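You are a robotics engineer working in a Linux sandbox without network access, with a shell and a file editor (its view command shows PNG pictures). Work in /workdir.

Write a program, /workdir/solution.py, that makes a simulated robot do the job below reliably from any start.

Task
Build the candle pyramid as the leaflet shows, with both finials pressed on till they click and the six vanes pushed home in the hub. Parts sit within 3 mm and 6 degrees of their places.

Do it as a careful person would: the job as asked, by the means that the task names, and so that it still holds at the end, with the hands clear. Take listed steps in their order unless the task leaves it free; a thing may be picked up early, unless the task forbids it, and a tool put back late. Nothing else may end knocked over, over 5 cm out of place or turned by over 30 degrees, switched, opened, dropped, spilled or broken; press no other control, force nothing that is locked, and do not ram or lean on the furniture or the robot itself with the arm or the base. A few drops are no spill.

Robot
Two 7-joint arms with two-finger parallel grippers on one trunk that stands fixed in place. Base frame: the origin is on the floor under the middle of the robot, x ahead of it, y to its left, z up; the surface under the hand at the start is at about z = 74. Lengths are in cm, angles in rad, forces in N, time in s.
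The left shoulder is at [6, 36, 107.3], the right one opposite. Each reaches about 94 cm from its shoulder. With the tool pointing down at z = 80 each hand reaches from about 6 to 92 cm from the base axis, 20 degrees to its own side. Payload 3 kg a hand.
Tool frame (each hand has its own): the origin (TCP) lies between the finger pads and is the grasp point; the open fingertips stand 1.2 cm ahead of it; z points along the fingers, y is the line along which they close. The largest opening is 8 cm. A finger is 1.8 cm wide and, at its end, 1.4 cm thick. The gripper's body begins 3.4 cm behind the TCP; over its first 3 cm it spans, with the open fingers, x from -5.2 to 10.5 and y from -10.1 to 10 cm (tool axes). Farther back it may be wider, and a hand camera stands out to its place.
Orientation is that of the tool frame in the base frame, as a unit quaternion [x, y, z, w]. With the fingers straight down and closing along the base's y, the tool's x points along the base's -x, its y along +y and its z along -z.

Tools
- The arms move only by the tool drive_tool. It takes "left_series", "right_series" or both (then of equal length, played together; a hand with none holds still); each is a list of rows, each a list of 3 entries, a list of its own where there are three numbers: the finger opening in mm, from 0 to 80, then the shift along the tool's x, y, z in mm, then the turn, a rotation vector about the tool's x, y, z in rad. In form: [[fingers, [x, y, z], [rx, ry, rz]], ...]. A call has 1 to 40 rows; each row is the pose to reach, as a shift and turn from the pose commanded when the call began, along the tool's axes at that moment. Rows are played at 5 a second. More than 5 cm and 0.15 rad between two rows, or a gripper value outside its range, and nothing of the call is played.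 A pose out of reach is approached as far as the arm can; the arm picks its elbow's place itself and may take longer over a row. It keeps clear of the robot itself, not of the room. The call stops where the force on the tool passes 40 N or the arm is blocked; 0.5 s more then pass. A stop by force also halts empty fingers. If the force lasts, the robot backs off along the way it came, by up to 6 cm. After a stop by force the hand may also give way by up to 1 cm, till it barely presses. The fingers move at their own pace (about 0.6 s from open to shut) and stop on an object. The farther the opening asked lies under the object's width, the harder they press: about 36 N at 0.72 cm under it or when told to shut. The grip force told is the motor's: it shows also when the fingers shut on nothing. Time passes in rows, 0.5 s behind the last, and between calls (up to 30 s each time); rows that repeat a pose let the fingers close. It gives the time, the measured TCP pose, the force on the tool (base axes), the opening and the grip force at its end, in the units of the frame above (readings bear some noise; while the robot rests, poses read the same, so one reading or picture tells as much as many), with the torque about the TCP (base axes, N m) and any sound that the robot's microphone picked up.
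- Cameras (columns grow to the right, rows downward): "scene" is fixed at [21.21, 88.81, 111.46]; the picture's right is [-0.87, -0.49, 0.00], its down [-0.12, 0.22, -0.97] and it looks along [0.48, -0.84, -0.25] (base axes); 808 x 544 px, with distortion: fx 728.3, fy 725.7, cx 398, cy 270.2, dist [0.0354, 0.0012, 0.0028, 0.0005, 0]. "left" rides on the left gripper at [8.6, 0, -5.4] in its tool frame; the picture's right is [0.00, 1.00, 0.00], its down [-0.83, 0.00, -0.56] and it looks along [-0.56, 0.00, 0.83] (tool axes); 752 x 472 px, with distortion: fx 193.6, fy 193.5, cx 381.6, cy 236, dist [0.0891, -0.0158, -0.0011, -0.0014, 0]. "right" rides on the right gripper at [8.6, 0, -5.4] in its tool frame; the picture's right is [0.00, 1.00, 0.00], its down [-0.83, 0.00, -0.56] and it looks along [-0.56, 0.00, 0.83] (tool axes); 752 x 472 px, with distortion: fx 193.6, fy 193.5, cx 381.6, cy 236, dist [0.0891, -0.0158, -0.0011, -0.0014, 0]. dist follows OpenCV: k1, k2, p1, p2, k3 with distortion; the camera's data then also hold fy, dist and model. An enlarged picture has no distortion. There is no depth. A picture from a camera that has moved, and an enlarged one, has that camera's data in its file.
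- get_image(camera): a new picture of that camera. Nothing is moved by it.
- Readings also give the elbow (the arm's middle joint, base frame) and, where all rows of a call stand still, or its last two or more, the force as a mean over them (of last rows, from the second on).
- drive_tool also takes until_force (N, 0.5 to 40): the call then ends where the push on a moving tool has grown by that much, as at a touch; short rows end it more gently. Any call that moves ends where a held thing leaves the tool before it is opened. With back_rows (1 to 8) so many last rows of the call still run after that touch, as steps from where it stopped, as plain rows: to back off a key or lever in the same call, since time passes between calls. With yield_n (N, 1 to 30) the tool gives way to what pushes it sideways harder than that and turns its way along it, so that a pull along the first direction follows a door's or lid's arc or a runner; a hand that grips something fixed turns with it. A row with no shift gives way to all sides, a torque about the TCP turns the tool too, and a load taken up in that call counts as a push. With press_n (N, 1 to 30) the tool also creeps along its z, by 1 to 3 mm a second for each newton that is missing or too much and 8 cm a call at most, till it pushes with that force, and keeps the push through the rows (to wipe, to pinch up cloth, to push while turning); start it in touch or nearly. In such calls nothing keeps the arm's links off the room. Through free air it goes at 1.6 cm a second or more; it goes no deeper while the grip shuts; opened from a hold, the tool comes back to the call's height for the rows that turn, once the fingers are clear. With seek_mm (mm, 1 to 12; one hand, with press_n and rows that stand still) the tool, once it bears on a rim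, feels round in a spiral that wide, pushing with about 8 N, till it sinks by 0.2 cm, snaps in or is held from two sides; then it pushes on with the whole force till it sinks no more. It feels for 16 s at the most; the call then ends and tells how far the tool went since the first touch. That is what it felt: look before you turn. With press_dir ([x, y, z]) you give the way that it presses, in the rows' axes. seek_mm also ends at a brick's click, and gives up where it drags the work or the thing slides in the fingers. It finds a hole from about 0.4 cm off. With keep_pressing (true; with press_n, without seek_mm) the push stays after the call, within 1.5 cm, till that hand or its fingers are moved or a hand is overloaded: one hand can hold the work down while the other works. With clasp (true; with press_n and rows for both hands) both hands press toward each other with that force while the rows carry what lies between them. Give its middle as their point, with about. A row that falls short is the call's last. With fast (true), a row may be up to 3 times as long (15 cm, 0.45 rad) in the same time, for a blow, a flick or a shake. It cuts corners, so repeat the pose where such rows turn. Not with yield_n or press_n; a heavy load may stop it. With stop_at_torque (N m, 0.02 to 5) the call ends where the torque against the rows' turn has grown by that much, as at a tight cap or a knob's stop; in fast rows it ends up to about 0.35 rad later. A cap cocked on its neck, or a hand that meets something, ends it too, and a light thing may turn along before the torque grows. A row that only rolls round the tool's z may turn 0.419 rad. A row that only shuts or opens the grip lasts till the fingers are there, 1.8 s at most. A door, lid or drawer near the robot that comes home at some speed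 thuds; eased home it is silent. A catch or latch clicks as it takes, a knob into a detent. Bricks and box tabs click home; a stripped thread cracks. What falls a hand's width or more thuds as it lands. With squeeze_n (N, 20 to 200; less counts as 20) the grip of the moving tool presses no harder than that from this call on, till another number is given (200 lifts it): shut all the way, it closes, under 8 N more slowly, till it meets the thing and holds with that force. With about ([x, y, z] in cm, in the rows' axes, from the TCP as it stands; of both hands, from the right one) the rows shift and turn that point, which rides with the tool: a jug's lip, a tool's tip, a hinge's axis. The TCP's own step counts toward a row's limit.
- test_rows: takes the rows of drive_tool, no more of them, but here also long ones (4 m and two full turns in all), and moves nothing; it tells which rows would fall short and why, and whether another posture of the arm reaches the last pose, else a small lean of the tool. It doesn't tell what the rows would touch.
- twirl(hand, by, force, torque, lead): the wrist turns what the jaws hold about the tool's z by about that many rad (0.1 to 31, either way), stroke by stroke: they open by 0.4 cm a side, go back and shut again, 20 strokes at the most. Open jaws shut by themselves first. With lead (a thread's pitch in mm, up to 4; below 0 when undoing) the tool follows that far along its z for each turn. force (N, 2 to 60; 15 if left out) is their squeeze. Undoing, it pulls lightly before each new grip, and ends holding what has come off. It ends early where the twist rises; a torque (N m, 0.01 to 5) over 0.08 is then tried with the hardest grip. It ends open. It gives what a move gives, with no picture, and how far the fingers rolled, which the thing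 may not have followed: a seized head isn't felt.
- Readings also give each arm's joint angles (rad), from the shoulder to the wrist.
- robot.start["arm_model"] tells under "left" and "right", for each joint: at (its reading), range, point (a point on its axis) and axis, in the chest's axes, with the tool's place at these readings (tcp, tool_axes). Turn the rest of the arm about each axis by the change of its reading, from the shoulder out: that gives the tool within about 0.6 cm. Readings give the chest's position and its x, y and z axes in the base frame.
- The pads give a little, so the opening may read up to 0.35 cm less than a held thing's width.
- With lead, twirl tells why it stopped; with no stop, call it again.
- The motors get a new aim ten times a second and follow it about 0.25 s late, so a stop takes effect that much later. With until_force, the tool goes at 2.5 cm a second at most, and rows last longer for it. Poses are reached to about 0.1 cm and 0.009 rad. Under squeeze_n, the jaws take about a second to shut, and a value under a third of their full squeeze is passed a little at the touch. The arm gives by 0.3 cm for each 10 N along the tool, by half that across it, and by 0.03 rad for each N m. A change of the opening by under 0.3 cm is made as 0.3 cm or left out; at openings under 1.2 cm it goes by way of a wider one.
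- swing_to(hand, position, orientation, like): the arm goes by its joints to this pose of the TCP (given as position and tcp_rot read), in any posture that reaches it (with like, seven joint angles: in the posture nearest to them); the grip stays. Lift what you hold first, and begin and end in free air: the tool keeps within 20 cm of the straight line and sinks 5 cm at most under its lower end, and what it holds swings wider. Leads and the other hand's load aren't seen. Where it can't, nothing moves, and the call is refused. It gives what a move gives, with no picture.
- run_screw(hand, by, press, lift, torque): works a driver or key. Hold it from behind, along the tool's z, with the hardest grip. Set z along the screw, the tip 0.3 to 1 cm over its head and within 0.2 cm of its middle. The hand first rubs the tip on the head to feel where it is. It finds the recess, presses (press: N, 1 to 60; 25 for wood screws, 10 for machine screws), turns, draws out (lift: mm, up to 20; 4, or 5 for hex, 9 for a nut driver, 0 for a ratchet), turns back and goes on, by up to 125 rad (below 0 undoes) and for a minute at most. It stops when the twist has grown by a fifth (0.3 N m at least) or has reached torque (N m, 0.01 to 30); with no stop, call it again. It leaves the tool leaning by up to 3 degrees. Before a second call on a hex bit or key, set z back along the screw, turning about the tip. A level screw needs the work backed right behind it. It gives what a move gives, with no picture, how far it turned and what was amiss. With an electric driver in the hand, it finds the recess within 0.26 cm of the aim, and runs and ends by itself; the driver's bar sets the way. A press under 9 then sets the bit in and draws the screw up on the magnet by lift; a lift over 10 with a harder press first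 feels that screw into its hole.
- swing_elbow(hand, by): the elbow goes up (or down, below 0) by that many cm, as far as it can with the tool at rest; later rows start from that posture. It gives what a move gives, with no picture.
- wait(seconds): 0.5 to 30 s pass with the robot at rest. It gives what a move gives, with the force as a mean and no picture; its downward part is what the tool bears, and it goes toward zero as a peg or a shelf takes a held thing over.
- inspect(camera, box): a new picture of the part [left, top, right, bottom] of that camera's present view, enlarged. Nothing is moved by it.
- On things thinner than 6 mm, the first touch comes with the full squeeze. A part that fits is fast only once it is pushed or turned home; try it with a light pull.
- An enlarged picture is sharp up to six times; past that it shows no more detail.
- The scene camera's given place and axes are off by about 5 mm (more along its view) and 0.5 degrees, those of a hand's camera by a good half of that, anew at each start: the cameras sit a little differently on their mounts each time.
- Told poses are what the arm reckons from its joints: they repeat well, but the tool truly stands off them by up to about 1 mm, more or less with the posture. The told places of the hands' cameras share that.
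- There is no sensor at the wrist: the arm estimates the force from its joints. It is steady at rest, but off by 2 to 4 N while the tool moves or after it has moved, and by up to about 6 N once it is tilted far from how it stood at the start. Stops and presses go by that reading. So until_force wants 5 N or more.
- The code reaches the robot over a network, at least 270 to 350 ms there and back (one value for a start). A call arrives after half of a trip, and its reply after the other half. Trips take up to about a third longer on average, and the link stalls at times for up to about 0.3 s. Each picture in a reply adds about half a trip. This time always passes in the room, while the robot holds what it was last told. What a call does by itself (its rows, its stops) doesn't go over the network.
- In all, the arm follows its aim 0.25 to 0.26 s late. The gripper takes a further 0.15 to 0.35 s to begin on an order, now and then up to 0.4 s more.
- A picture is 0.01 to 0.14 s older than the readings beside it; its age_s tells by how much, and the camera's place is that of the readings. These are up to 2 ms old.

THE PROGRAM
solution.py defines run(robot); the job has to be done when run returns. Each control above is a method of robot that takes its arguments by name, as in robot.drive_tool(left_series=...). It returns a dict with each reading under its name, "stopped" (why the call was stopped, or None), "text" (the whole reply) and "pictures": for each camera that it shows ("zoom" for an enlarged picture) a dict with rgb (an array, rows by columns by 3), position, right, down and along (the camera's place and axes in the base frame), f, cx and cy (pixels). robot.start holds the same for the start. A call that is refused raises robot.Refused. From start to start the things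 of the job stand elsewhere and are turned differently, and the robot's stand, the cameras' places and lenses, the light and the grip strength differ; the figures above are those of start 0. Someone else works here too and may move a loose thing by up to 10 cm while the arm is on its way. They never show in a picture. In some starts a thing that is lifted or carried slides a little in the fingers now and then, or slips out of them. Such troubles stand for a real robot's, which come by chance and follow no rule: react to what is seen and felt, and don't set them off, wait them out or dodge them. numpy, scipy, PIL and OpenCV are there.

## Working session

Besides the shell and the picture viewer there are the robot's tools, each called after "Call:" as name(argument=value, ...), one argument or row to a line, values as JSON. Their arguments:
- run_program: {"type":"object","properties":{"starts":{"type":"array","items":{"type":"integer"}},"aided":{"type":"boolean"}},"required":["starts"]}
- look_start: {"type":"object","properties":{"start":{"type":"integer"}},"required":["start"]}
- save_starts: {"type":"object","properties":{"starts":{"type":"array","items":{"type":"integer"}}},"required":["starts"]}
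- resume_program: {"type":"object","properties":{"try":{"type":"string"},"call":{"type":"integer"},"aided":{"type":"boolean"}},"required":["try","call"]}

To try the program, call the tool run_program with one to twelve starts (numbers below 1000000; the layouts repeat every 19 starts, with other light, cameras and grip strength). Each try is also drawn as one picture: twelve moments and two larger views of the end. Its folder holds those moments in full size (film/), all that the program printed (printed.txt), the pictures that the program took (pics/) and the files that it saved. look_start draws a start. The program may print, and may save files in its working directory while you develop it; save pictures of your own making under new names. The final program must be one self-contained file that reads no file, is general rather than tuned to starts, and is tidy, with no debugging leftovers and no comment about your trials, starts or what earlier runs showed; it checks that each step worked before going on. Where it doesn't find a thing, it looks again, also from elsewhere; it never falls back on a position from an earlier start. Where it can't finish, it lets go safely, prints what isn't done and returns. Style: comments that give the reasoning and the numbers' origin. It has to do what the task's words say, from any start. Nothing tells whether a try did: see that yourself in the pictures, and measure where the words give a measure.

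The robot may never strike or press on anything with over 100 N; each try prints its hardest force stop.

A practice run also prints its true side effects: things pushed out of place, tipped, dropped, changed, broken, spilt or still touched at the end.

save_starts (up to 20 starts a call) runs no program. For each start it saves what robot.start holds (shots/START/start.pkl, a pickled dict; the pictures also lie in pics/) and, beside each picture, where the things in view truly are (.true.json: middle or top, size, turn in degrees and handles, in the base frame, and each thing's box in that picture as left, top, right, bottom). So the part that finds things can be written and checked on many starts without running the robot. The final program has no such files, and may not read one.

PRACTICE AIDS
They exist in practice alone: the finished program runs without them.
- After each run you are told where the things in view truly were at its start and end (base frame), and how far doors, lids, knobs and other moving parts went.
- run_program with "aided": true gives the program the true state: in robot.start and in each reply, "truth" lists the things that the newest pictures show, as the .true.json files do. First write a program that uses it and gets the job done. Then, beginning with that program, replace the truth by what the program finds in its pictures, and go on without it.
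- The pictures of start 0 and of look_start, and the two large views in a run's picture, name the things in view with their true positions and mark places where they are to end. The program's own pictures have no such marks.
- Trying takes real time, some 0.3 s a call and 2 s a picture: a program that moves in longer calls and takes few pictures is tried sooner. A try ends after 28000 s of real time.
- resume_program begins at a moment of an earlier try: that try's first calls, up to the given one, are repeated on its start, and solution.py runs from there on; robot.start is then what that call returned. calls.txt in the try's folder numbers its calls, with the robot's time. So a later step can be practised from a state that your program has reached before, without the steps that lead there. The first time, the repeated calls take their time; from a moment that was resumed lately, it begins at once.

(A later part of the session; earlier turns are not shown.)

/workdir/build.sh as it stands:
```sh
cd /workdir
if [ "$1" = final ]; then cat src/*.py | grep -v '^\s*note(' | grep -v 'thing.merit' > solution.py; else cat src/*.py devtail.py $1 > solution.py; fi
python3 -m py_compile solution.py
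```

Call:
run_program(
  starts=[3],
)

```text
start 3: the program ran to its end; ended at 160 s after 81 calls; force stops 0; side effects: pyramid table is still touched; picture: runs/018_start3/film.png
truly, at the start (base frame, cm): candle pyramid base middle [51.7, -0.5, 75.9], turned -133.0 degrees; pyramid turntable middle [73.4, 8.0, 82.3], turned 54.0 degrees; little green tree middle [48.9, 37.9, 76.8], turned -50.0 degrees; little green tree middle [84.4, 12.5, 76.8], turned -140.0 degrees; little green tree middle [81.1, 38.1, 76.8], turned -103.0 degrees; red candle middle [56.4, 33.0, 77.7], turned -90.0 degrees; red candle middle [56.4, 28.0, 77.7], turned -90.0 degrees; red candle middle [56.4, 23.0, 77.7], turned -90.0 degrees; red candle middle [56.4, 18.0, 77.7], turned -90.0 degrees; pale pyramid post middle [73.5, 30.0, 82.5], turned -90.0 degrees; pale pyramid post middle [73.5, 35.0, 82.5], turned -90.0 degrees; pyramid crossbar middle [72.7, -29.5, 74.7], turned 169.0 degrees; fan hub middle [77.9, -17.7, 75.2], turned -70.0 degrees; fan vane middle [58.3, -18.0, 75.4], turned 0.0 degrees; fan vane middle [58.3, -23.0, 75.4], turned 0.0 degrees; fan vane middle [58.3, -28.0, 75.4], turned 0.0 degrees
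truly, at the end (base frame, cm): candle pyramid base middle [47.0, -0.9, 75.9], turned -100.0 degrees; pyramid turntable middle [47.1, -1.0, 83.6], turned -99.0 degrees; little green tree middle [48.9, 37.9, 76.8], turned -50.0 degrees; little green tree middle [84.4, 12.5, 76.8], turned -140.0 degrees; little green tree middle [81.1, 38.1, 76.8], turned -103.0 degrees; red candle middle [56.4, 33.0, 77.7], turned -90.0 degrees; red candle middle [56.4, 28.0, 77.7], turned -90.0 degrees; red candle middle [56.4, 23.0, 77.7], turned -90.0 degrees; red candle middle [56.4, 18.0, 77.7], turned -90.0 degrees; pale pyramid post middle [73.5, 30.0, 82.5], turned -90.0 degrees; pale pyramid post middle [73.5, 35.0, 82.5], turned -90.0 degrees; pyramid crossbar middle [72.7, -29.5, 74.7], turned 169.0 degrees; fan hub middle [77.9, -17.7, 75.2], turned -70.0 degrees; fan vane middle [58.3, -18.0, 75.4], turned 0.0 degrees; fan vane middle [58.3, -23.0, 75.4], turned 0.0 degrees; fan vane middle [58.3, -28.0, 75.4], turned 0.0 degrees
hand, place, turned)
    ~~~~~~~~~~~^^^^^^^^^^^^^^^^^^^^^
  File "solution.py", line 1936, in insert
    if (self.slide_in if place.model is VANE else self.push_in)(hand, place, turned):
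       ~~~~~~~~~~~~~~~~~~~~~~~~~~~~~~~~~~~~~~~~~~~~~~~~~~~~~~~~^^^^^^^^^^^^^^^^^^^^^
  File "solution.py", line 1884, in push_in
    self.press(hand, down, TOUCH, **({"seek_mm": 3} if place.shortfall(part) > 0.6 else {}))
    ~~~~~~~~~~^^^^^^^^^^^^^^^^^^^^^^^^^^^^^^^^^^^^^^^^^^^^^^^^^^^^^^^^^^^^^^^^^^^^^^^^^^^^^^
  File "solution.py", line 1871, in press
    note("press", force, options, reply)
    ~~~~^^^^^^^^^^^^^^^^^^^^^^^^^^^^^^^^
  File "solution.py", line 2164, in note
    extra = [l[:90] for l in x["text"].split("\n") if l and not l.startswith(("left_", "right_", "chest", "time", "left joints", "right joints", "stops so far", "stopped in"))]
                             ~^^^^^^^^
KeyError: 'text'
```

```bash
cd /workdir; cat src/g_robot.py; cat devtail.py
```

```text
# ---------------------------------------------------------------- moving and looking

# A hand's camera in the tool frame, as the task gives it.
MOUNT = frame((8.6, 0, -5.4), np.c_[Y, unit((-0.8275, 0, -0.5615)), unit((-0.5615, 0, 0.8275))])
PICTURE = np.array([752, 472])

# Edges of a finger that its camera sees well (y from the pad's face), measured in enlarged pictures.
FINGER_LINES = np.array([
    (0.835, 0.947, 0.89, 0.835, 0.947, -0.36), (0.835, 1.442, 0.84, 0.835, 1.442, -0.31),
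    (0.835, 0.15, 1.05, 0.835, 1.1, 1.05), (0.7, 0.803, -0.51, -0.75, 0.803, -0.51),
    (-0.835, 0.1, -0.51, -0.835, 0.6, -0.51), (0.94, 1.578, -0.66, 0.94, 2.444, -1.96),
    (0.94, 2.555, -2.26, 0.94, 2.555, -2.96), (-0.99, 0.884, -0.61, -0.99, 1.436, -1.66)]).reshape(-1, 2, 3)
OPEN_FINGERS = Model("fingers", "white", [], [
    (line, unit((1, 0, -0.6))) for line in
    [*(FINGER_LINES + 3.995 * Y), *(FINGER_LINES + 3.995 * Y) * (1, -1, 1),
     np.array([(1.35, -5, -3.345), (1.35, 5, -3.345)])]], spacing=0.04, period=360)


def straight(start, end, step):
    """Poses along a straight way, at most step (cm) and 0.13 rad apart, without the first."""
    six = difference(start, end)
    count = int(max(norm(six[:3]) / step, norm(six[3:]) / 0.13)) + 1
    return [start @ motion(six * (i + 1) / count) for i in range(count)]


def parking(hand):
    """High up in front of the shoulder: out of the other arm's way, and clear of the wall."""
    return shift(36, 34 * SIDE[hand], TABLE + 34) @ DOWN


class Arms:
    """The robot, what it holds, and the things that it knows of."""

    def __init__(self, robot):
        self.robot, self.readings = robot, dict(robot.start)
        self.lens = robot.start["pictures"]
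        self.opening = {hand: 8.0 for hand in HANDS}
        self.mount = {hand: MOUNT for hand in HANDS}
        self.reckoned = {hand: self.told(hand) for hand in HANDS}
        self.load = {}  # hand: (thing, its pose in the tool frame)
        self.things = []
        self.vacated = []  # poses on the rails that vanes have been taken from
        self.clicks = 0
        self.table = np.array([(20, -57), (94, 57)], float)  # a cautious guess, till it is seen

    # ---- readings

    def call(self, name, **arguments):
        reply = getattr(self.robot, name)(**arguments)
        self.readings.update(reply)
        self.clicks += any(word in str(reply.get("heard")) for word in ("snap", "click"))
        for hand in HANDS:
            # A reading scatters by 0.05 cm and 0.2 degrees, more than a short move errs by. So the
            # pose is reckoned from the last picture and the moves since, unless the reading says no.
            if norm(difference(self.reckoned[hand], self.told(hand)) * (1, 1, 1, 15, 15, 15)) > 0.24:
                self.reckoned[hand] = self.told(hand)
        self.follow()
        return reply

    def follow(self):
        for hand, (thing, grasp) in self.load.items():
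            self.put(thing, self.tool(hand) @ grasp)

    def put(self, thing, pose):
        """Gives a thing a new pose; what is fitted to it goes along."""
        change = pose @ inverse(thing.pose)
        thing.pose = pose
        for other in self.things:
            if other.seat is thing and other.model is HUB:  # it does not turn with the spindle
                self.put(other, frame(apply(change, other.pose[:3, 3]), other.pose[:3, :3]))
            elif other.seat is thing:
                self.put(other, change @ other.pose)

    def told(self, hand):
        axes = Rotation.from_quat(self.readings[hand + "_tcp_rot"]).as_matrix()
        return frame(self.readings[hand + "_position"], axes)

    def tool(self, hand):
        return self.reckoned[hand]

    def force(self, hand):
        return np.array(self.readings[hand + "_ft_force"])

    def joints(self, hand):
        return np.array(self.readings[hand + "_joint angles"])

    def gap(self, hand):
        return self.readings[hand + "_finger_gap"]

    def gripper(self, hand):
        return Gripper(self.tool(hand), self.gap(hand))

    def bulk(self, hand):
        return [self.gripper(hand).skin, arm_skin(hand, self.joints(hand))]

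    def obstacles(self, without=(), more=()):
        return Obstacles([thing.skin for thing in self.things if thing not in without] + list(more), self.table)

    # ---- short moves

    def drive(self, hand, poses, **options):
        """Plays poses as rows; gives the reply of the last call."""
        for first in range(0, len(poses), 40):
            steps = [difference(self.tool(hand), pose) for pose in poses[first:first + 40]]
            rows = [[10 * self.opening[hand], (10 * s[:3]).tolist(), s[3:].tolist()] for s in steps]
            self.reckoned[hand] = poses[first:first + 40][-1]
            reply = self.call("drive_tool", **{hand + "_series": rows}, **options)
            if reply["stopped"] or "press_n" in options:
                self.reckoned[hand] = self.told(hand)
                self.follow()
                break
        return reply

    def move(self, hand, pose, step=3.0, **options):
        """A straight move through free air; it takes a second go if the arm began under load."""
        for _ in range(2):
            stopped = self.drive(hand, straight(self.tool(hand), pose, step), **options)["stopped"]
            if norm(difference(self.tool(hand), pose)[:3]) < 0.5:
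                return
            if stopped:
                break
        raise Trouble(f"the {hand} hand fell short: {stopped or 'out of reach'}")

    def fingers(self, hand, opening, **options):
        self.opening[hand] = float(np.clip(opening, 0, 8))
        self.drive(hand, [self.tool(hand)] * 3, **options)

    # ---- long moves

    def travel(self, hand, goal, posture=None):
        """Takes the tool to a pose: up as far as needed, across by the joints, and down."""
        thing, grasp = self.load.get(hand, (None, None))
        obstacles = self.obstacles([thing], self.bulk(OTHER[hand]))
        start, joints, gap = self.tool(hand), self.joints(hand), self.gap(hand)
        posture = obstacles.posture(hand, goal)[1] if posture is None else posture
        if posture is None:
            raise NoWay(f"the {hand} hand has no posture for {goal[:3, 3].round()}")

        def room(tool):
            load = obstacles.load_room(apply(tool @ grasp, thing.model.skin)) if thing else np.inf
            return min(obstacles.hand_room(tool, gap), load - 0.15)

        def ladder(pose, at):
            """Ever higher poses over one, drawn in a little toward the shoulder, with their postures."""
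            inward, least, rungs = unit((SHOULDER[hand] - pose[:3, 3]) * (1, 1, 0)), min(room(pose), 0), []
            for slope in (0, 0.4, 1):
                q = at
                for height in range(0, 27, 2):
                    tool = frame(height * (Z + slope * inward)) @ pose
                    q = nearest(hand, tool, q, 0.6) if height else q
                    if q is None or room(tool) < least - 0.05:
                        break
                    if height % 4 == 0 and (height or not slope) and room(tool) > 1.5:
                        rungs.append((height * (1 + slope), tool, q))
            return rungs

        line = straight(start, goal, 1)
        if len(line) < 9 and nearest(hand, goal, joints, 0.6) is not None and norm(posture - joints) < 0.9 \
                and min(map(room, line)) > min(room(start), room(goal), 0.3) - 0.05:
            return self.move(hand, goal)
        ways = sorted(itertools.product(ladder(start, joints), ladder(goal, posture)),
                      key=lambda way: way[0][0] + way[1][0])
        homely = obstacles.posture(hand, parking(hand) @ shift(x=-6))[1]
        for between in [[]] + [[homely]] * (homely is not None):
            for (up, first, q1), (down, _, q2) in ways:
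                stops = [q1] + between + [q2]
                path = np.vstack([np.linspace(a, b, int(abs(a - b).max() / 0.07) + 2)
                                  for a, b in zip(stops, stops[1:])])
                if all(room(frame(*chain(hand, q)[2:])) > 1.4 and obstacles.arm_room(hand, q) > 0
                       for q in path[np.argsort(np.arange(len(path)) % 5, kind="stable")]):
                    if up:
                        self.move(hand, first)
                    for stop in stops[1:]:
                        self.sweep(hand, stop)
                    return self.move(hand, goal) if down else None
        raise NoWay(f"the {hand} arm has no free way to {goal[:3, 3].round()}")

    def reach(self, hand, goal):
        """Travels to a pose that could be done without; False if there is no way."""
        try:
            self.travel(hand, goal)
        except NoWay:
            return False
        return True

    def sweep(self, hand, joints, halvings=2):
        """Goes straight by the joints, in pieces that keep within what swing_to allows."""
        path = np.linspace(self.joints(hand), joints, 21)
        places, axes = chain(hand, path)[2:]
        sag = places[[0, -1], 2].min() - places[:, 2].min()
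        if not halvings or sag < 4 and segment_distance(places, places[0], places[-1]).max() < 17:
            try:
                reply = self.call("swing_to", hand=hand, position=places[-1].tolist(), like=joints.tolist(),
                                  orientation=Rotation.from_matrix(axes[-1]).as_quat().tolist())
            except self.robot.Refused:
                if not halvings:
                    return self.drive(hand, [frame(*pose) for pose in zip(places, axes)])
            else:
                if norm(self.tool(hand)[:3, 3] - places[-1]) > 1:
                    raise Trouble(f"the {hand} arm was stopped on its way ({reply['stopped']})")
                return None
        self.sweep(hand, path[10], halvings - 1)
        return self.sweep(hand, joints, halvings - 1)

    def park(self, hand):
        if norm(difference(self.tool(hand), parking(hand))) > 1:
            self.travel(hand, parking(hand))

    # ---- pictures

    def picture(self, hand, box):
        picture = self.call("inspect", camera=hand, box=[int(edge) for edge in box])["pictures"]["zoom"]
        left, _, right = np.linalg.svd(np.c_[picture["right"], picture["down"], picture["along"]])
        tool = frame(picture["position"], left @ right) @ inverse(MOUNT)
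        note("drift", difference(self.reckoned[hand], tool))
        self.reckoned[hand] = tool
        self.follow()
        return View(picture, tool @ self.mount[hand])

    def close_view(self, hand, points):
        """An enlarged picture that just takes in these points."""
        lens = self.lens[hand]
        local = apply(inverse(self.tool(hand) @ self.mount[hand]), points)
        rays = local[:, :2] / local[:, 2:].clip(1)
        rays *= 1 + 0.07 * norm(rays)[:, None].clip(0, 1.3) ** 2  # the lens's distortion, roughly
        pixels = (lens["f"] * rays + (lens["cx"], lens["cy"])).clip(0, PICTURE)
        size = PICTURE * np.clip(((np.ptp(pixels, axis=0) + 16) / PICTURE).max(), 1 / 6, 1)
        corner = ((pixels.min(0) + pixels.max(0) - size) / 2).clip(0, PICTURE - size)
        view = self.picture(hand, np.r_[corner, corner + size])
        view.hands = [self.gripper(either) for either in HANDS]
        return view

    def look_round(self, points, count, elevation, distance):
        """Enlarged pictures of these points from several sides, by the nearer hand that is free."""
        target, views = (points.min(0) + points.max(0)) / 2, []
        hand = min(HANDS, key=lambda hand: norm(target - SHOULDER[hand]) + 100 * (hand in self.load))
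        self.park(OTHER[hand])
        obstacles = self.obstacles()
        for aside in (-50, 50, 0, 110, -110, 180):
            for farther, steeper in itertools.product((1, 1.3, 1.7), (0, -15, 20)):
                # With the fingers straight down, the camera looks down at 56 degrees.
                tool = (frame(target) @ turn(Z, bearing(target - SHOULDER[hand]) + aside)
                        @ turn(Y, elevation + steeper - 56) @ DOWN @ frame(-apply(MOUNT, farther * distance * Z)))
                if len(views) < count and obstacles.hand_room(tool, 8) > 2 and self.reach(hand, tool):
                    views.append(self.close_view(hand, points))
                    break
        return views

    def wide_view(self, hand):
        view = self.picture(hand, np.r_[0, 0, PICTURE])
        mask, gripper = np.zeros(view.blind.shape, np.uint8), self.gripper(hand)
        for centre, half in zip(gripper.centres[:7], gripper.halves[:7] + 0.1):
            corners = apply(gripper.pose, centre + half * np.array(list(itertools.product((1, -1), repeat=3))))
            cv2.fillConvexPoly(mask, cv2.convexHull(view.project(corners)[0].clip(-2e4, 2e4).astype(np.int32)), 1)
        held = [thing.skin for thing, _ in self.load.values()]
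        view.blind = (mask > 0) | silhouette(view, np.vstack([self.gripper(OTHER[hand]).skin, *held]), 0.8)
        return view

    def calibrate(self, hand):
        """Finds how the camera really sits, from the open fingers; False if their edges fit badly."""
        self.fingers(hand, 8)
        views = [self.picture(hand, (left, 285, left + 200, 411)) for left in (170, 393)]
        for view in views:
            view.pose = MOUNT
        fingers = Thing(OPEN_FINGERS, np.eye(4))
        slide(fingers, views, (0.9, 0.7, 0.9), 0.1)
        share = fit(fingers, views, [0.5] * 6, 0.2)
        note("calibrate", share)
        self.mount[hand] = inverse(fingers.pose) @ MOUNT
        return share > 0.6


import pickle as _pk, time as _tm, traceback as _tb
np.set_printoptions(precision=2, suppress=True, linewidth=220)
_B = []; _N = [0]; _LOG = open("dev.txt", "w"); _T0 = _tm.time()
_i0 = Arms.__init__
def _init(self, robot): _i0(self, robot); _B.append(self)
Arms.__init__ = _init
def _state(b):
    ix = lambda t: b.things.index(t) if t in b.things else None
    return dict(things=[(t.model.name, t.pose, ix(t.seat)) for t in b.things], table=b.table, mount=b.mount, reckoned=b.reckoned, opening=b.opening,
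                load={h: (ix(t), g) for h, (t, g) in b.load.items()}, readings={k: v for k, v in b.readings.items() if k not in ("pictures", "truth", "arm_model")},
                more=dict(sited=b.sited, surveys=b.surveys, vacated=b.vacated))
def note(kind, *a):
    if kind in ("drift", "merit"): return
    b = _B[-1]; out = []
    if kind in ("look", "load", "seat", "gauge"):
        part, views, seen, share = a[:4]; _N[0] += 1
        ref = a[4] if len(a) > 4 else part.pose if kind == "gauge" else frame(part.pose[:3, 3])
        ch = inverse(ref) @ seen.pose @ inverse(part.pose) @ ref; d = difference(np.eye(4), ch)
        out = [f"#{_N[0]}", part.model.name, f"{share:.2f}", d[:3], np.degrees(d[3:]).round(1)]
        v = views[0]; im = v.rgb[..., ::-1].copy()
        P, n, uv, c = v.match(seen, 0.06, [s for s in b.screens() if s is not part and norm(s.middle - seen.middle) > .3 and (getattr(s, 'seat', None) is not part or seen.model is part.model)])
        for q in np.round(v.project(apply(seen.pose, P))[0]).astype(int): cv2.circle(im, (int(q[0]), int(q[1])), 1, (0, 255, 0), -1)
        cv2.putText(im, f"{_N[0]} {kind} {part.model.name} {share:.2f}", (5, 25), 0, .8, (0, 0, 255), 2)
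        cv2.imwrite(f"o{_N[0]:03d}.jpg", im, [1, 75])
        if share < .72 or kind == "gauge" and len(views) == 1:
            _pk.dump(dict(kind=kind, state=_state(b), part=(part.model.name, part.pose), seen=seen.pose,
                      views=[dict(jpg=cv2.imencode(".jpg", v.rgb, [1, 98])[1], f=v.f, cx=v.centre[0], cy=v.centre[1], pose=v.pose, hands=[(g.pose, 2*g.centres[0,1]-1.45) for g in v.hands]) for v in views]), open(f"o{_N[0]:03d}.pkl", "wb"))
    elif kind == "plan":
        p = a[0]; grip = p.grip
        out = [p.part.model.name, p.part.middle.round(1), f"{p.cost:.1f}", p.hand, grip[:3, 3], f"pitch {np.degrees(np.arctan2(grip[2,0], -grip[2,2])):.0f}", p.offside or "", "" if p.place.seat else f"-> {p.place.pose[:2, 3].round()}"]
    else:
        for x in a:
            if isinstance(x, dict):
                extra = [l[:90] for l in x["text"].split("\n") if l and not l.startswith(("left_", "right_", "chest", "time", "left joints", "right joints", "stops so far", "stopped in"))]
                out += [x["stopped"] and x["stopped"][:75], np.array(x["left_ft_force"]).round(), np.array(x["right_ft_force"]).round(), *extra]
            elif isinstance(x, np.ndarray) and x.shape == (6,): out += [x[:3], np.degrees(x[3:]).round(1)]
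            elif isinstance(x, float): out.append(f"{x:.2f}")
            else: out.append(x)
    print(f"{b.readings['time']:.0f}", kind, *out, file=_LOG, flush=True)
_c0 = Arms.call
def _call(self, name, **k):
    try: r = _c0(self, name, **k)
    except self.robot.Refused as e: note("REFUSED", name, str(e)[:120]); raise
    if r.get("heard"): note("HEARD", r["heard"])
    if name != "inspect" and "press_n" not in k and (r["stopped"] or max(norm(np.array(r[h + "_ft_force"])) for h in HANDS) > 13):
        note("STOP" if r["stopped"] else "FORCE", name, "<".join(f.name for f in _tb.extract_stack()[-2:-7:-1]), r)
    return r
Arms.call = _call
_s0 = Builder.step
def _step(self):
    _pk.dump(_state(self), open(f"state_{self.readings['time']:.1f}.pkl", "wb")); return _s0(self)
Builder.step = _step
_run = run
def run(robot):
    try: _run(robot)
    except Exception: print(_tb.format_exc()[-900:])
    note("end", _tm.time() - _T0, _tm.process_time()); _pk.dump(_state(_B[-1]), open("state_end.pkl", "wb"))
```

```bash
cd /workdir; sed -i 's/            if isinstance(x, dict):/            if isinstance(x, dict) and "text" in x:/' devtail.py; bash build.sh; cat runs/018_start3/dev.txt; cat src/h_plan.py
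```

```text
4 calibrate 0.98
9 calibrate 0.98
66 look #1 candle 0.91 [0.02 0.12 0.04] [0.3 0.1 0. ]
74 look #2 candle 0.95 [-0.02  0.05 -0.02] [-0.1  0.1  0. ]
83 look #3 tree 0.88 [-0.04  0.08  0.06] [-0.1  0.1  0. ]
96 look #4 finial 0.98 [ 0.05 -0.04 -0.01] [-0.  0. -0.]
104 look #5 finial 0.71 [ 0.03  0.05 -0.03] [0.1 0.1 0. ]
104 survey []
104 plan base [51.7 -0.5 76.2] 2.5 left [4.76 5.67 3.75] pitch -0  -> [47. -1.]
115 look #6 base 0.92 [-0.02 -0.02 -0.01] [ 0. -0.  0.]
120 gap 2.24 2.30 25.80
122 load #7 base 0.48 [ 0.16 -0.02 -0.  ] [ 3.1  0.5 -0.1]
125 load #8 base 0.88 [-0.15 -0.    0.1 ] [ 1.2 -0.7 -0.7]
131 look #9 base 0.93 [ 0.03  0.06 -0.02] [0.  0.1 0.5]
131 plan turntable [73.4  8.  82.4] 2.9 left [ 0.   0.  14.5] pitch -0  
138 look #10 turntable 0.87 [-0.03  0.03 -0.01] [ 0.  -0.   0.1]
144 gap 0.59 0.60 25.80
145 load #11 turntable 0.87 [ 0.01 -0.   -0.01] [-0.  -0.3 -0.5]
152 seat #12 base 0.95 [ 0.01 -0.06  0.  ] [-0.   0.1 -0. ]
152 load #13 turntable 0.85 [ 0.01 -0.   -0.  ] [ 0.2 -0.  -0.3]
152 miss [-0.14 -0.01 -1.67] [-0.1  0.  -0.5]
154 seat #14 base 0.95 [0.   0.01 0.  ] [-0.1  0.1 -0. ]
154 load #15 turntable 0.82 [0.02 0.   0.  ] [-0.  -0.1 -0.4]
154 miss [ 0.01 -0.03  0.02] [ 0.  -0.2 -0.3]
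157 down 0.00 None [-1.  0.  0.] [-1.  2.  1.]
160 end 136.87 17.32


# ---------------------------------------------------------------- choosing grasps

# Points of each part that the middle of the pads may take, the best first. They lie on straight
# stretches, where a pad touches along a line and the part cannot swivel.
HOLDS = {
    BASE: [cup + 3.45 * Z for cup in CUPS],
    TURNTABLE: [14.2 * Z, 11 * Z, 6.4 * Z],
    TREE: [2.3 * Z, 3.65 * Z, 4.5 * Z],
    CANDLE: [4 * Z, 3.1 * Z],
    POST: [11.2 * Z, 4.6 * Z],
    CROSSBAR: [x * X + 1.05 * Z for x in (2.8, -2.8, 1.4, -1.4, 4.8, -4.8)],  # between its holes
    FINIAL: [1.1 * Z, 1.4 * Z],
    HUB: [1.35 * Z, 1.8 * Z],
    VANE: [5.55 * X + 0.4 * Z],  # between the rails that it lies on, and clear of their floor
}
PAD = 0.3  # the middle of the pads lies this far ahead of the TCP
SPARE = 0.35  # each finger opens this far beyond the part
APPROACH = 5  # a grasp begins this far back along the fingers, where the camera sees the part well

# A hand is to take a part, with the tool at grip in the part's frame, and bring it to a place.
# It comes down offside by so much along the tool's y, so that one finger draws the part in.
Plan = collections.namedtuple("Plan", "cost part place hand grip offside posture")


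class Place:
    """Where a part is to go: a pose on its seat (or in the room), and how deep it slides in."""

    def __init__(self, model, seat, local, depth=0.0, turns=None):
        self.model, self.seat, self.local, self.depth = model, seat, local, depth
        self.out = X if model is VANE and seat else local[2, :3]  # in the part's axes
        turns = range(0, 360, model.period or 20) if turns is None else turns
        self.turns = [turn(self.out, a) for a in turns]  # all of these look alike, or will do

    @property
    def pose(self):
        return self.seat.pose @ self.local if self.seat else self.local

    def above(self, height, turned=np.eye(4)):
        """The part's pose when it has this far still to go."""
        return self.pose @ turned @ frame(height * self.out)

    def shortfall(self, part):
        return apply(inverse(self.pose), part.pose[:3, 3]) @ self.out


def span(model, grip):
    """The width of a part between the pads."""
    x, y, z = apply(inverse(grip), model.points).T
    between = (abs(x) < 0.85) & (abs(z - PAD) < 0.87) & (abs(y) < 3.2)
    return 2 * abs(y[between]).max(initial=0)


def grip_at(hold, spun=0, pitch=0, aside=0):
    """A positive pitch leans the hand with its camera on top; aside holds nearer the fingertips."""
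    return frame(hold) @ turn(Z, spun) @ shift(x=aside) @ turn(Y, pitch) @ DOWN @ shift(z=-PAD)


@functools.cache
def grips(model):
    """(cost, grip) for all the ways to hold a part."""
    if model is VANE:  # the hand has to lean, or its body would meet the next vane in the hub
        leaning = [(cost, grip_at(HOLDS[VANE][0], spun, pitch))
                   for cost, spun, pitch in ((0, 180, -30), (1, 180, -25), (3, 0, 45))]
        return leaning + [(6, grip_at(5.55 * X + 0.78 * Z, spun)) for spun in (0, 180)]  # off the table
    if model is BASE:  # closing toward its middle, the pads bear its weight squarely
        return [(0, grip_at(hold, bearing(hold) + side, pitch))
                for hold in HOLDS[BASE] for side in (90, -90) for pitch in range(-30, 31, 15)]
    return [(rank / 2 + 4 * aside, grip_at(hold, spun, pitch, aside * np.sign(pitch)))
            for rank, hold in enumerate(HOLDS[model]) for spun in range(0, 360, 20 if model.round else 180)
            for pitch in np.arange(-135, 136, 7.5) for aside in (0, 0.35, 0.6)
            if abs(pitch) > 40 or not (aside or pitch % 15)]


def way_out(model, pose):
    """A vane leaves the hub along its length, an upright part along its axis, any other upward."""
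    if model is VANE and pose[2, 3] > TABLE + 15:
        return pose[:3, 0]
    return pose[:3, 2] if pose[2, 2] > 0.99 else Z


def levelled(model, pose):
    """The same pose of a round thing that lies, turned about its axis so that its y is level."""
    if not model.round or model.period or pose[2, 2] > 0.999:
        return pose
    return pose @ turn(Z, bearing(pose[2, :2]))


class Planner:
    """Weighs the ways to take a part and to bring it to a place; slack is given up of the room."""

    def __init__(self, arms, part, place, slack=0.0):
        self.part, self.model, self.place, self.slack = part, part.model, place, slack
        self.others = arms.obstacles([part])
        self.known = {}

    def ease(self, hand, tool, onward, room):
        """(cost, posture) for a pose that the hand fits at with this much room."""
        key = hand, (tool.round(1) + 0).tobytes()
            self.known[key] = self.others.posture(hand, tool, onward)
        cost, joints = self.known[key]
        return cost + 4 * max(0.6 - room + self.slack, 0), joints

    def room(self, tools, gap):
        least = np.inf
        for tool in tools:
            least = min(least, self.others.hand_room(tool, gap) + self.slack)
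            if least < 0:
                break
        return least

    def taking(self, pose, grip, offside):
        """(tool, the poses before and after it, room for the hand)."""
        width = span(self.model, grip)
        gap, way = width + 2 * (SPARE + abs(offside)), [shift(0, offside, -z) for z in (0, 1.5, 3, APPROACH)]
        tools = [pose @ grip @ step for step in way]
        lifted = frame(2.5 * way_out(self.model, pose)) @ tools[0]
        room = self.room(tools, gap)
        if room > 0:
            own = (Gripper(grip @ step, gap).room(self.model.skin) for step in way)
            room = min(room, self.room([lifted], width)) if min(own) > 0 else -1
        return tools[0], [tools[-1], lifted], room

    def placing(self, grip, turned):
        """The same for setting the part in."""
        tool = self.place.above(0, turned) @ grip
        key = (tool.round(1) + 0).tobytes()
            width, heights = span(self.model, grip), np.linspace(0, self.place.depth + 2, 4)[1:]
            hovers = [self.place.above(height, turned) @ grip for height in heights]
            room = self.room([tool @ shift(z=-z) for z in (0, 2, 4)], width + 2 * SPARE)
            room = min(room, self.room(hovers, width)) if room > 0 else room
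            self.known[key] = tool, [hovers[-1], tool @ shift(z=-4)], room

    def best_turn(self, hand, grip):
        """(cost, turn, posture) of the easiest way to place the part with this grip."""
        best = np.inf, None, None
        for turned in self.place.turns:
            tool, onward, room = self.placing(grip, turned)
            if room > 0:
                cost, joints = self.ease(hand, tool, onward, room)
                if cost < best[0]:
                    best = cost, turned, joints
        return best

    def candidates(self, pose):
        """(cost, grip, offside), the least leaning first; no hand points up, or closes up and down."""
        found = []
        for cost, grip in grips(self.model):
            here, there = (p[2, :3] @ grip[:3, :3] for p in (pose, self.place.pose))
            if max(here[2], there[2]) < 0.1 and abs(here[1]) < 0.4:
                cost += (angle(here, -Z) + angle(there, -Z)) / 50 + 3 * abs(here[1])
                # A crossbar that lies close to the leaflet or the wall leaves no room over itself.
                found += [(cost + 1.5 * abs(offside), grip, offside)
                          for offside in ((0, 1.3, -1.3, 2.5, -2.5) if self.model is CROSSBAR else (0,))]
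        return sorted(found, key=lambda candidate: candidate[0])

    def plan(self, pose=None):
        """The best plan for the part as it lies, or if it lay at this pose; None if there is none."""
        pose, best, least = self.part.pose if pose is None else pose, None, np.inf
        hands = [hand for hand in HANDS if norm(apply(pose, self.model.middle) - SHOULDER[hand]) < 100]
        for cost, grip, offside in self.candidates(pose):
            if cost + 3 > least:  # two easy postures cost about 3 together
                break
            tool, onward, room = self.taking(pose, grip, offside)
            for hand in hands if room > 0 else ():
                there = self.best_turn(hand, grip)[0]
                if cost + there + 1.5 < least:
                    here, joints = self.ease(hand, tool, onward, room)
                    if cost + here + there < least:
                        least = cost + here + there
                        best = Plan(least, self.part, self.place, hand, grip, offside, joints)
        return best


def room_at(spots, points, table):
    """How far each spot of the table is from these points, and from the table's near edge."""
    return np.minimum(cKDTree(points[:, :2]).query(spots)[0], spots[:, 0] - table[0, 0] + 4)


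def building_site(arms, base):
    """The best place for the base, near both hands and with room all round; None if it can stay."""
    spots = np.array([base.pose[:2, 3], *itertools.product(range(38, 65), range(-18, 19))], float)
    # A hand that takes a round part needs some 8 cm beside it, as it can turn its thin side to the
    # pyramid. At a vane or the crossbar it has no such choice.
    room = room_at(spots, arms.obstacles([base]).points, arms.table) - BASE.radius
    hands = [Gripper(part.pose @ min(grips(part.model), key=lambda grip: grip[0] + grip[1][2, 2])[1], 4).skin
             for part in arms.things if part.model in (VANE, CROSSBAR)]
    clash = 11.5 - room_at(spots, np.vstack(hands + [np.zeros(3)]), arms.table)  # the fan reaches 10.2
    cost = (norm(spots - (48, 0)) / 6) ** 2 + ((8 - room).clip(0) / 2.5) ** 2 + 10 * clash.clip(0)
    cost[1:] += 3 + 100 * (room[1:] < 1.5) + 100 * (spots[1:, 0] < arms.table[0, 0] + 11)
    if cost.argmin() == 0:  # moving it is worth it only for a clear gain
        return None
    return Place(BASE, None, shift(*spots[cost.argmin()], TABLE), turns=range(0, 360, 20))


def waiting_poses(arms, part):
    """Poses on free spots of the table in which a part can wait for another grasp."""
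    spots = np.array(list(itertools.product(range(36, 72, 2), range(-44, 45, 2))), float)
    room = room_at(spots, arms.obstacles([part]).points, arms.table + 8) - part.model.radius
    cost = norm(spots - (50, 22 * np.sign(part.middle[1]))) / 8 + (11 - room).clip(0)
    order = np.argsort(cost)[:(room > 3).sum()]
    for spot in spots[order[thinned(spots[order], 16)][:3]]:
        for tilt in tilts(part.model):
            # A tree or a post that has fallen would hardly stay upright on its peg again.
            if tilt or part.model not in (TREE, POST) or part.pose[2, 2] > 0.9:
                rest = levelled(part.model, resting(part.model, tilt))
                rest = frame(-apply(rest, part.model.middle) * (1, 1, 0)) @ rest
                yaws = range(0, 360, 30) if tilt or not part.model.round else [0]
                yield [shift(*spot) @ turn(Z, yaw) @ rest for yaw in yaws]


def detour(arms, part, place, slack):
    """A plan to lay a part down so that a second grasp can bring it to its place."""
    onward = Planner(arms, part, place, slack)
    for poses in [arms.vacated] if part.model is VANE else waiting_poses(arms, part):
        plans = [(onward.plan(pose), pose) for pose in poses]
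        for _, pose in sorted((pair for pair in plans if pair[0]), key=lambda pair: pair[0].cost)[:4]:
            turns = range(0, 360, 20) if part.model.round and pose[2, 2] > 0.999 else [0]
            plan = Planner(arms, part, Place(part.model, None, pose, turns=turns), slack).plan()
            if plan:
                return plan
    return None


def turning_grip(arms, thing, degrees):
    """(hand, grip, posture) to turn the turntable by its spindle, or the hub between its vanes."""
    hold = 2.35 * Z if thing.model is HUB else HOLDS[TURNTABLE][0]
    obstacles, best = arms.obstacles(), (np.inf, None, None, None)
    for hand, spun in itertools.product(HANDS, range(0, 360, 60)):
        grip = grip_at(hold, spun)
        start, middle, end = (thing.pose @ turn(Z, degrees * share) @ grip for share in (0, 0.5, 1))
        cost, joints = obstacles.posture(hand, middle, [start, end])
        if cost < best[0]:
            best = cost, hand, grip, joints
    if best[1] is None:
        raise Trouble(f"no hand can turn the {thing.model.name}")
    return best[1:]
```

Call:
run_program(
  starts=[3,1],
)

```text
start 3: the program ran to its end; ended at 1670 s after 791 calls; force stops 2, the hardest at 93 N; side effects: none; picture: runs/019_start3/film.png
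truly, at the start (base frame, cm): candle pyramid base middle [51.7, -0.5, 75.9], turned -133.0 degrees; pyramid turntable middle [73.4, 8.0, 82.3], turned 54.0 degrees; little green tree middle [48.9, 37.9, 76.8], turned -50.0 degrees; little green tree middle [84.4, 12.5, 76.8], turned -140.0 degrees; little green tree middle [81.1, 38.1, 76.8], turned -103.0 degrees; red candle middle [56.4, 33.0, 77.7], turned -90.0 degrees; red candle middle [56.4, 28.0, 77.7], turned -90.0 degrees; red candle middle [56.4, 23.0, 77.7], turned -90.0 degrees; red candle middle [56.4, 18.0, 77.7], turned -90.0 degrees; pale pyramid post middle [73.5, 30.0, 82.5], turned -90.0 degrees; pale pyramid post middle [73.5, 35.0, 82.5], turned -90.0 degrees; pyramid crossbar middle [72.7, -29.5, 74.7], turned 169.0 degrees; fan hub middle [77.9, -17.7, 75.2], turned -70.0 degrees; fan vane middle [58.3, -18.0, 75.4], turned 0.0 degrees; fan vane middle [58.3, -23.0, 75.4], turned 0.0 degrees; fan vane middle [58.3, -28.0, 75.4], turned 0.0 degrees
truly, at the end (base frame, cm): candle pyramid base middle [47.1, -1.0, 75.9], turned -100.0 degrees; pyramid turntable middle [47.1, -1.0, 83.6], turned -101.0 degrees; little green tree middle [43.8, -0.4, 80.2], turned -80.0 degrees; little green tree middle [48.2, -4.1, 80.2], turned 31.0 degrees; little green tree middle [49.2, 1.5, 80.2], turned -155.0 degrees; red candle middle [53.5, 2.7, 79.3], turned 90.0 degrees; red candle middle [51.9, -6.6, 79.3], turned 70.0 degrees; red candle middle [40.7, -4.7, 79.3], turned 29.0 degrees; red candle middle [42.3, 4.6, 79.3], turned 71.0 degrees; pale pyramid post middle [48.3, 5.9, 82.1], turned 171.0 degrees; pale pyramid post middle [34.8, -26.4, 74.9], turned -172.0 degrees; pyramid crossbar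 middle [40.4, -19.5, 75.1], turned -166.0 degrees; fan hub middle [77.9, -17.7, 75.2], turned -70.0 degrees; fan vane middle [58.3, -18.0, 75.4], turned 0.0 degrees; fan vane middle [58.3, -23.0, 75.4], turned 0.0 degrees; fan vane middle [58.3, -28.0, 75.4], turned 0.0 degrees
Setback: the post is not where it was
Setback: the post is not where it was
Setback: the right arm was stopped on its way (stopped (right hand): the force on the tool passed its limit at 93 N (the readings are from after the stop); the commanded pose is now the measured one)
Setback: no post is to be seen
Setback: the right hand fell short: stopped in row 2 (right hand): the force on the tool passed its limit at 46 N (the readings are from after the stop); the commanded pose is now the measured one
Setback: the right hand fell short: stopped in row 2 (right hand): the force on the tool changed by as much as was asked; the commanded pose now lies on the row's line, as far along as the tool got
Setback: the right hand fell short: stopped in row 2 (right hand): the force on the tool changed by as much as was asked; the commanded pose now lies on the row's line, as far along as the tool got
Setback: the right hand fell short: stopped in row 2 (right hand): the force on the tool changed by as much as was asked; the commanded pose now lies on the row's line, as far along as the tool got
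Setback: the right hand fell short: stopped in row 2 (right hand): the force on the tool changed by as much as was asked; the commanded pose now lies on the row's line, as far along as the tool got
Setback: the right hand fell short: stopped in row 2 (right hand): the force on the tool changed by as much as was asked; the commanded pose now lies on the row's line, as far along as the tool got
Setback: the right hand fell short: stopped in row 2 (right hand): the force on the tool changed by as much as was asked; the commanded pose now lies on the row's line, as far along as the tool got
Setback: the right hand fell short: stopped in row 2 (right hand): the force on the tool changed by as much as was asked; the commanded pose now lies on the row's line, as far along as the tool got
Setback: the right hand fell short: stopped in row 2 (right hand): the force on the tool changed by as much as was asked; the commanded pose now lies on the row's line, as far along as the tool got
Not done: 1 x post, 1 x crossbar, 2 x finial, 1 x hub, 6 x vane

start 1: the program ran to its end; ended at 1089 s after 353 calls; force stops 1, the hardest at 40 N; side effects: none; picture: runs/019_start1/film.png
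truly, at the start (base frame, cm): candle pyramid base middle [79.4, 6.4, 75.9], turned -9.0 degrees; pyramid turntable middle [75.3, 49.6, 82.3], turned -24.0 degrees; little green tree middle [60.4, 13.9, 76.8], turned 136.0 degrees; little green tree middle [77.7, 40.0, 76.8], turned -60.0 degrees; little green tree middle [64.2, 46.9, 76.8], turned 73.0 degrees; red candle middle [66.4, 38.0, 77.7], turned -90.0 degrees; red candle middle [66.4, 33.0, 77.7], turned -90.0 degrees; red candle middle [66.4, 28.0, 77.7], turned -90.0 degrees; red candle middle [66.4, 23.0, 77.7], turned -90.0 degrees; pale pyramid post middle [83.5, 35.0, 82.5], turned -90.0 degrees; pale pyramid post middle [83.5, 40.0, 82.5], turned -90.0 degrees; pyramid crossbar middle [81.6, -36.8, 74.7], turned -100.0 degrees; fan hub middle [77.6, -14.6, 75.2], turned -87.0 degrees; fan vane middle [68.3, -13.0, 75.4], turned 0.0 degrees; fan vane middle [68.3, -18.0, 75.4], turned 0.0 degrees; fan vane middle [68.3, -23.0, 75.4], turned 0.0 degrees
truly, at the end (base frame, cm): candle pyramid base middle [47.8, -0.2, 75.9], turned -2.0 degrees; pyramid turntable middle [102.0, 61.0, 81.8], turned -26.0 degrees; little green tree middle [60.4, 13.9, 76.8], turned 136.0 degrees; little green tree middle [77.7, 40.0, 76.8], turned -60.0 degrees; little green tree middle [64.2, 46.9, 76.8], turned 73.0 degrees; red candle middle [66.4, 38.0, 77.7], turned -90.0 degrees; red candle middle [66.4, 33.0, 77.7], turned -90.0 degrees; red candle middle [66.4, 28.0, 77.7], turned -90.0 degrees; red candle middle [66.4, 23.0, 77.7], turned -90.0 degrees; pale pyramid post middle [83.5, 35.0, 82.5], turned -90.0 degrees; pale pyramid post middle [83.5, 40.0, 82.5], turned -90.0 degrees; pyramid crossbar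 middle [81.6, -36.8, 74.7], turned -100.0 degrees; fan hub middle [77.6, -14.6, 75.2], turned -87.0 degrees; fan vane middle [68.3, -13.0, 75.4], turned 0.0 degrees; fan vane middle [68.3, -18.0, 75.4], turned 0.0 degrees; fan vane middle [68.3, -23.0, 75.4], turned 0.0 degrees
Setback: the turntable is not where it was
Setback: not all the parts have been found
Setback: no hand can bring a turntable to its place
Setback: no hand can bring a turntable to its place
Setback: no hand can bring a turntable to its place
Setback: no hand can bring a turntable to its place
Setback: no hand can bring a turntable to its place
Setback: no hand can bring a turntable to its place
Setback: no hand can bring a turntable to its place
Setback: no hand can bring a turntable to its place
Setback: no hand can bring a turntable to its place
Setback: no hand can bring a turntable to its place
Setback: no hand can bring a turntable to its place
Not done: 1 x turntable, 3 x tree, 4 x candle, 2 x post, 1 x crossbar, 2 x finial, 1 x hub, 6 x vane
```

```bash
cd /workdir; cut -c1-170 runs/019_start1/dev.txt | head -60
```

```text
4 calibrate 0.98
9 calibrate 0.96
68 look #1 candle 0.92 [-0.07  0.16 -0.08] [ 0.1  0.1 -0. ]
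76 look #2 candle 0.91 [-0.03  0.09 -0.1 ] [-0.2 -0.  -0. ]
84 look #3 candle 0.92 [-0.04  0.13 -0.12] [-0.   0.1  0. ]
97 look #4 finial 0.70 [0.03 0.08 0.03] [ 0. -0.  0.]
105 look #5 finial 0.97 [ 0.12  0.02 -0.03] [-0.1 -0.   0. ]
105 survey []
105 plan base [79.4  6.3 76.2] 3.9 left [-4.76  5.67  3.75] pitch -0  -> [48.  0.]
117 look #6 base 0.94 [ 0.02  0.07 -0.16] [-0.   0.2  0.1]
122 gap 2.26 2.30 41.90
124 load #7 base 0.37 [ 0.16  0.03 -0.01] [-0.2  0.4  1.1]
128 load #8 base 0.38 [ 0.17  0.03 -0.01] [-0.5  0.2  1.1]
132 STOP drive_tool drive<fingers<let_go<bring<carry stopped in row 1 (left hand): the force on the tool passed its limit at 40  [-2.  1. -1.] [ 0.  0. -0.]
134 look #9 base 0.93 [-0.26 -0.14 -0.15] [-0.   0.1 -2. ]
134 plan turntable [75.3 49.6 82.4] 2.5 left [-0.   0.  14.5] pitch -0  
141 look #10 turntable 0.03 [1.21 0.09 0.  ] [-0.1 -0.1 -1. ]
141 SETBACK the turntable is not where it was
203 seat #11 base 0.97 [0.08 0.01 0.19] [-0.  -0.1  0. ]
203 gauge #12 turntable 0.04 [-0.03  0.05  0.08] [-0.3 -0.3 -0.6]
217 look #13 turntable 0.01 [ 1.   -0.97  0.  ] [-0.1 -0.   1.6]
217 survey [('turntable', 1)]
217 SETBACK not all the parts have been found
281 seat #14 base 0.95 [-0.03  0.03  0.01] [0. 0. 0.]
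281 gauge #15 turntable 0.05 [0.03 0.06 0.01] [ 1.1 -0.1 -1.1]
294 look #16 turntable 0.84 [0.03 0.14 0.03] [-0.2  1.2  1.5]
294 survey []
294 SETBACK no hand can bring a turntable to its place
365 survey []
365 SETBACK no hand can bring a turntable to its place
442 survey []
442 SETBACK no hand can bring a turntable to its place
520 survey []
520 SETBACK no hand can bring a turntable to its place
596 survey []
596 SETBACK no hand can bring a turntable to its place
673 survey []
673 SETBACK no hand can bring a turntable to its place
751 survey []
751 SETBACK no hand can bring a turntable to its place
825 survey []
825 SETBACK no hand can bring a turntable to its place
902 survey []
902 SETBACK no hand can bring a turntable to its place
981 survey []
981 SETBACK no hand can bring a turntable to its place
1054 survey []
1054 SETBACK no hand can bring a turntable to its place
1089 end 13595.50 12876.02
```

View /workdir/runs/019_start1/film.png

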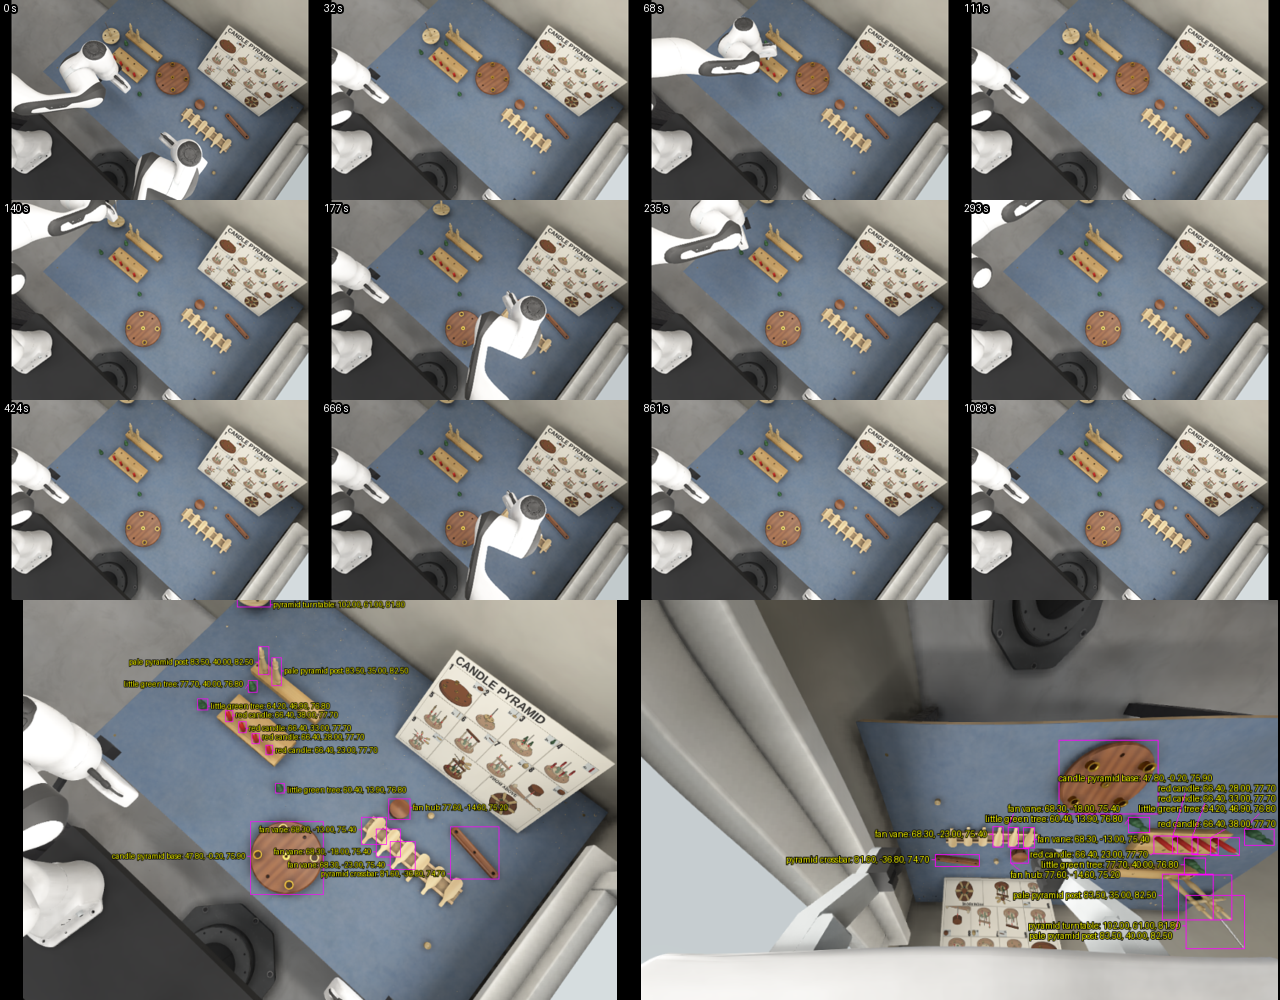

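```bash
cd /workdir; ls runs/019_start1 runs/019_start1/film | head -60; sed -n 55,80p runs/019_start1/calls.txt | cut -c1-200
```

```text
runs/019_start1:
calls.txt
dev.txt
film
film.png
o001.jpg
o002.jpg
o003.jpg
o004.jpg
o004.pkl
o005.jpg
o006.jpg
o007.jpg
o007.pkl
o008.jpg
o008.pkl
o009.jpg
o010.jpg
o010.pkl
o011.jpg
o012.jpg
o012.pkl
o013.jpg
o013.pkl
o014.jpg
o015.jpg
o015.pkl
o016.jpg
pics
printed.txt
solution.py
state_104.9.pkl
state_1053.9.pkl
state_133.9.pkl
state_216.9.pkl
state_293.5.pkl
state_365.4.pkl
state_442.5.pkl
state_520.4.pkl
state_595.6.pkl
state_673.0.pkl
state_751.1.pkl
state_825.3.pkl
state_902.4.pkl
state_980.6.pkl
state_end.pkl

runs/019_start1/film:
00_0s.png
01_32s.png
02_68s.png
03_111s.png
04_140s.png
05_177s.png
06_235s.png
07_293s.png
08_424s.png
09_666s.png
10_861s.png
11_1089s.png
55 116.8 s swing_to
56 117.2 s inspect
57 118.7 s drive_tool
58 120.3 s drive_tool
59 122.2 s drive_tool
60 123.7 s drive_tool
61 124.0 s inspect
62 127.9 s swing_to
63 128.2 s inspect
64 131.4 s drive_tool
65 132.5 s drive_tool
66 133.9 s drive_tool
67 134.3 s inspect
68 136.7 s drive_tool
69 140.2 s swing_to
70 141.4 s drive_tool
71 141.8 s inspect
72 145.3 s swing_to
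73 145.7 s inspect
74 149.8 s swing_to
75 150.2 s inspect
76 154.2 s swing_to
77 154.6 s inspect
78 157.7 s swing_to
79 158.0 s inspect
80 161.6 s swing_to
```

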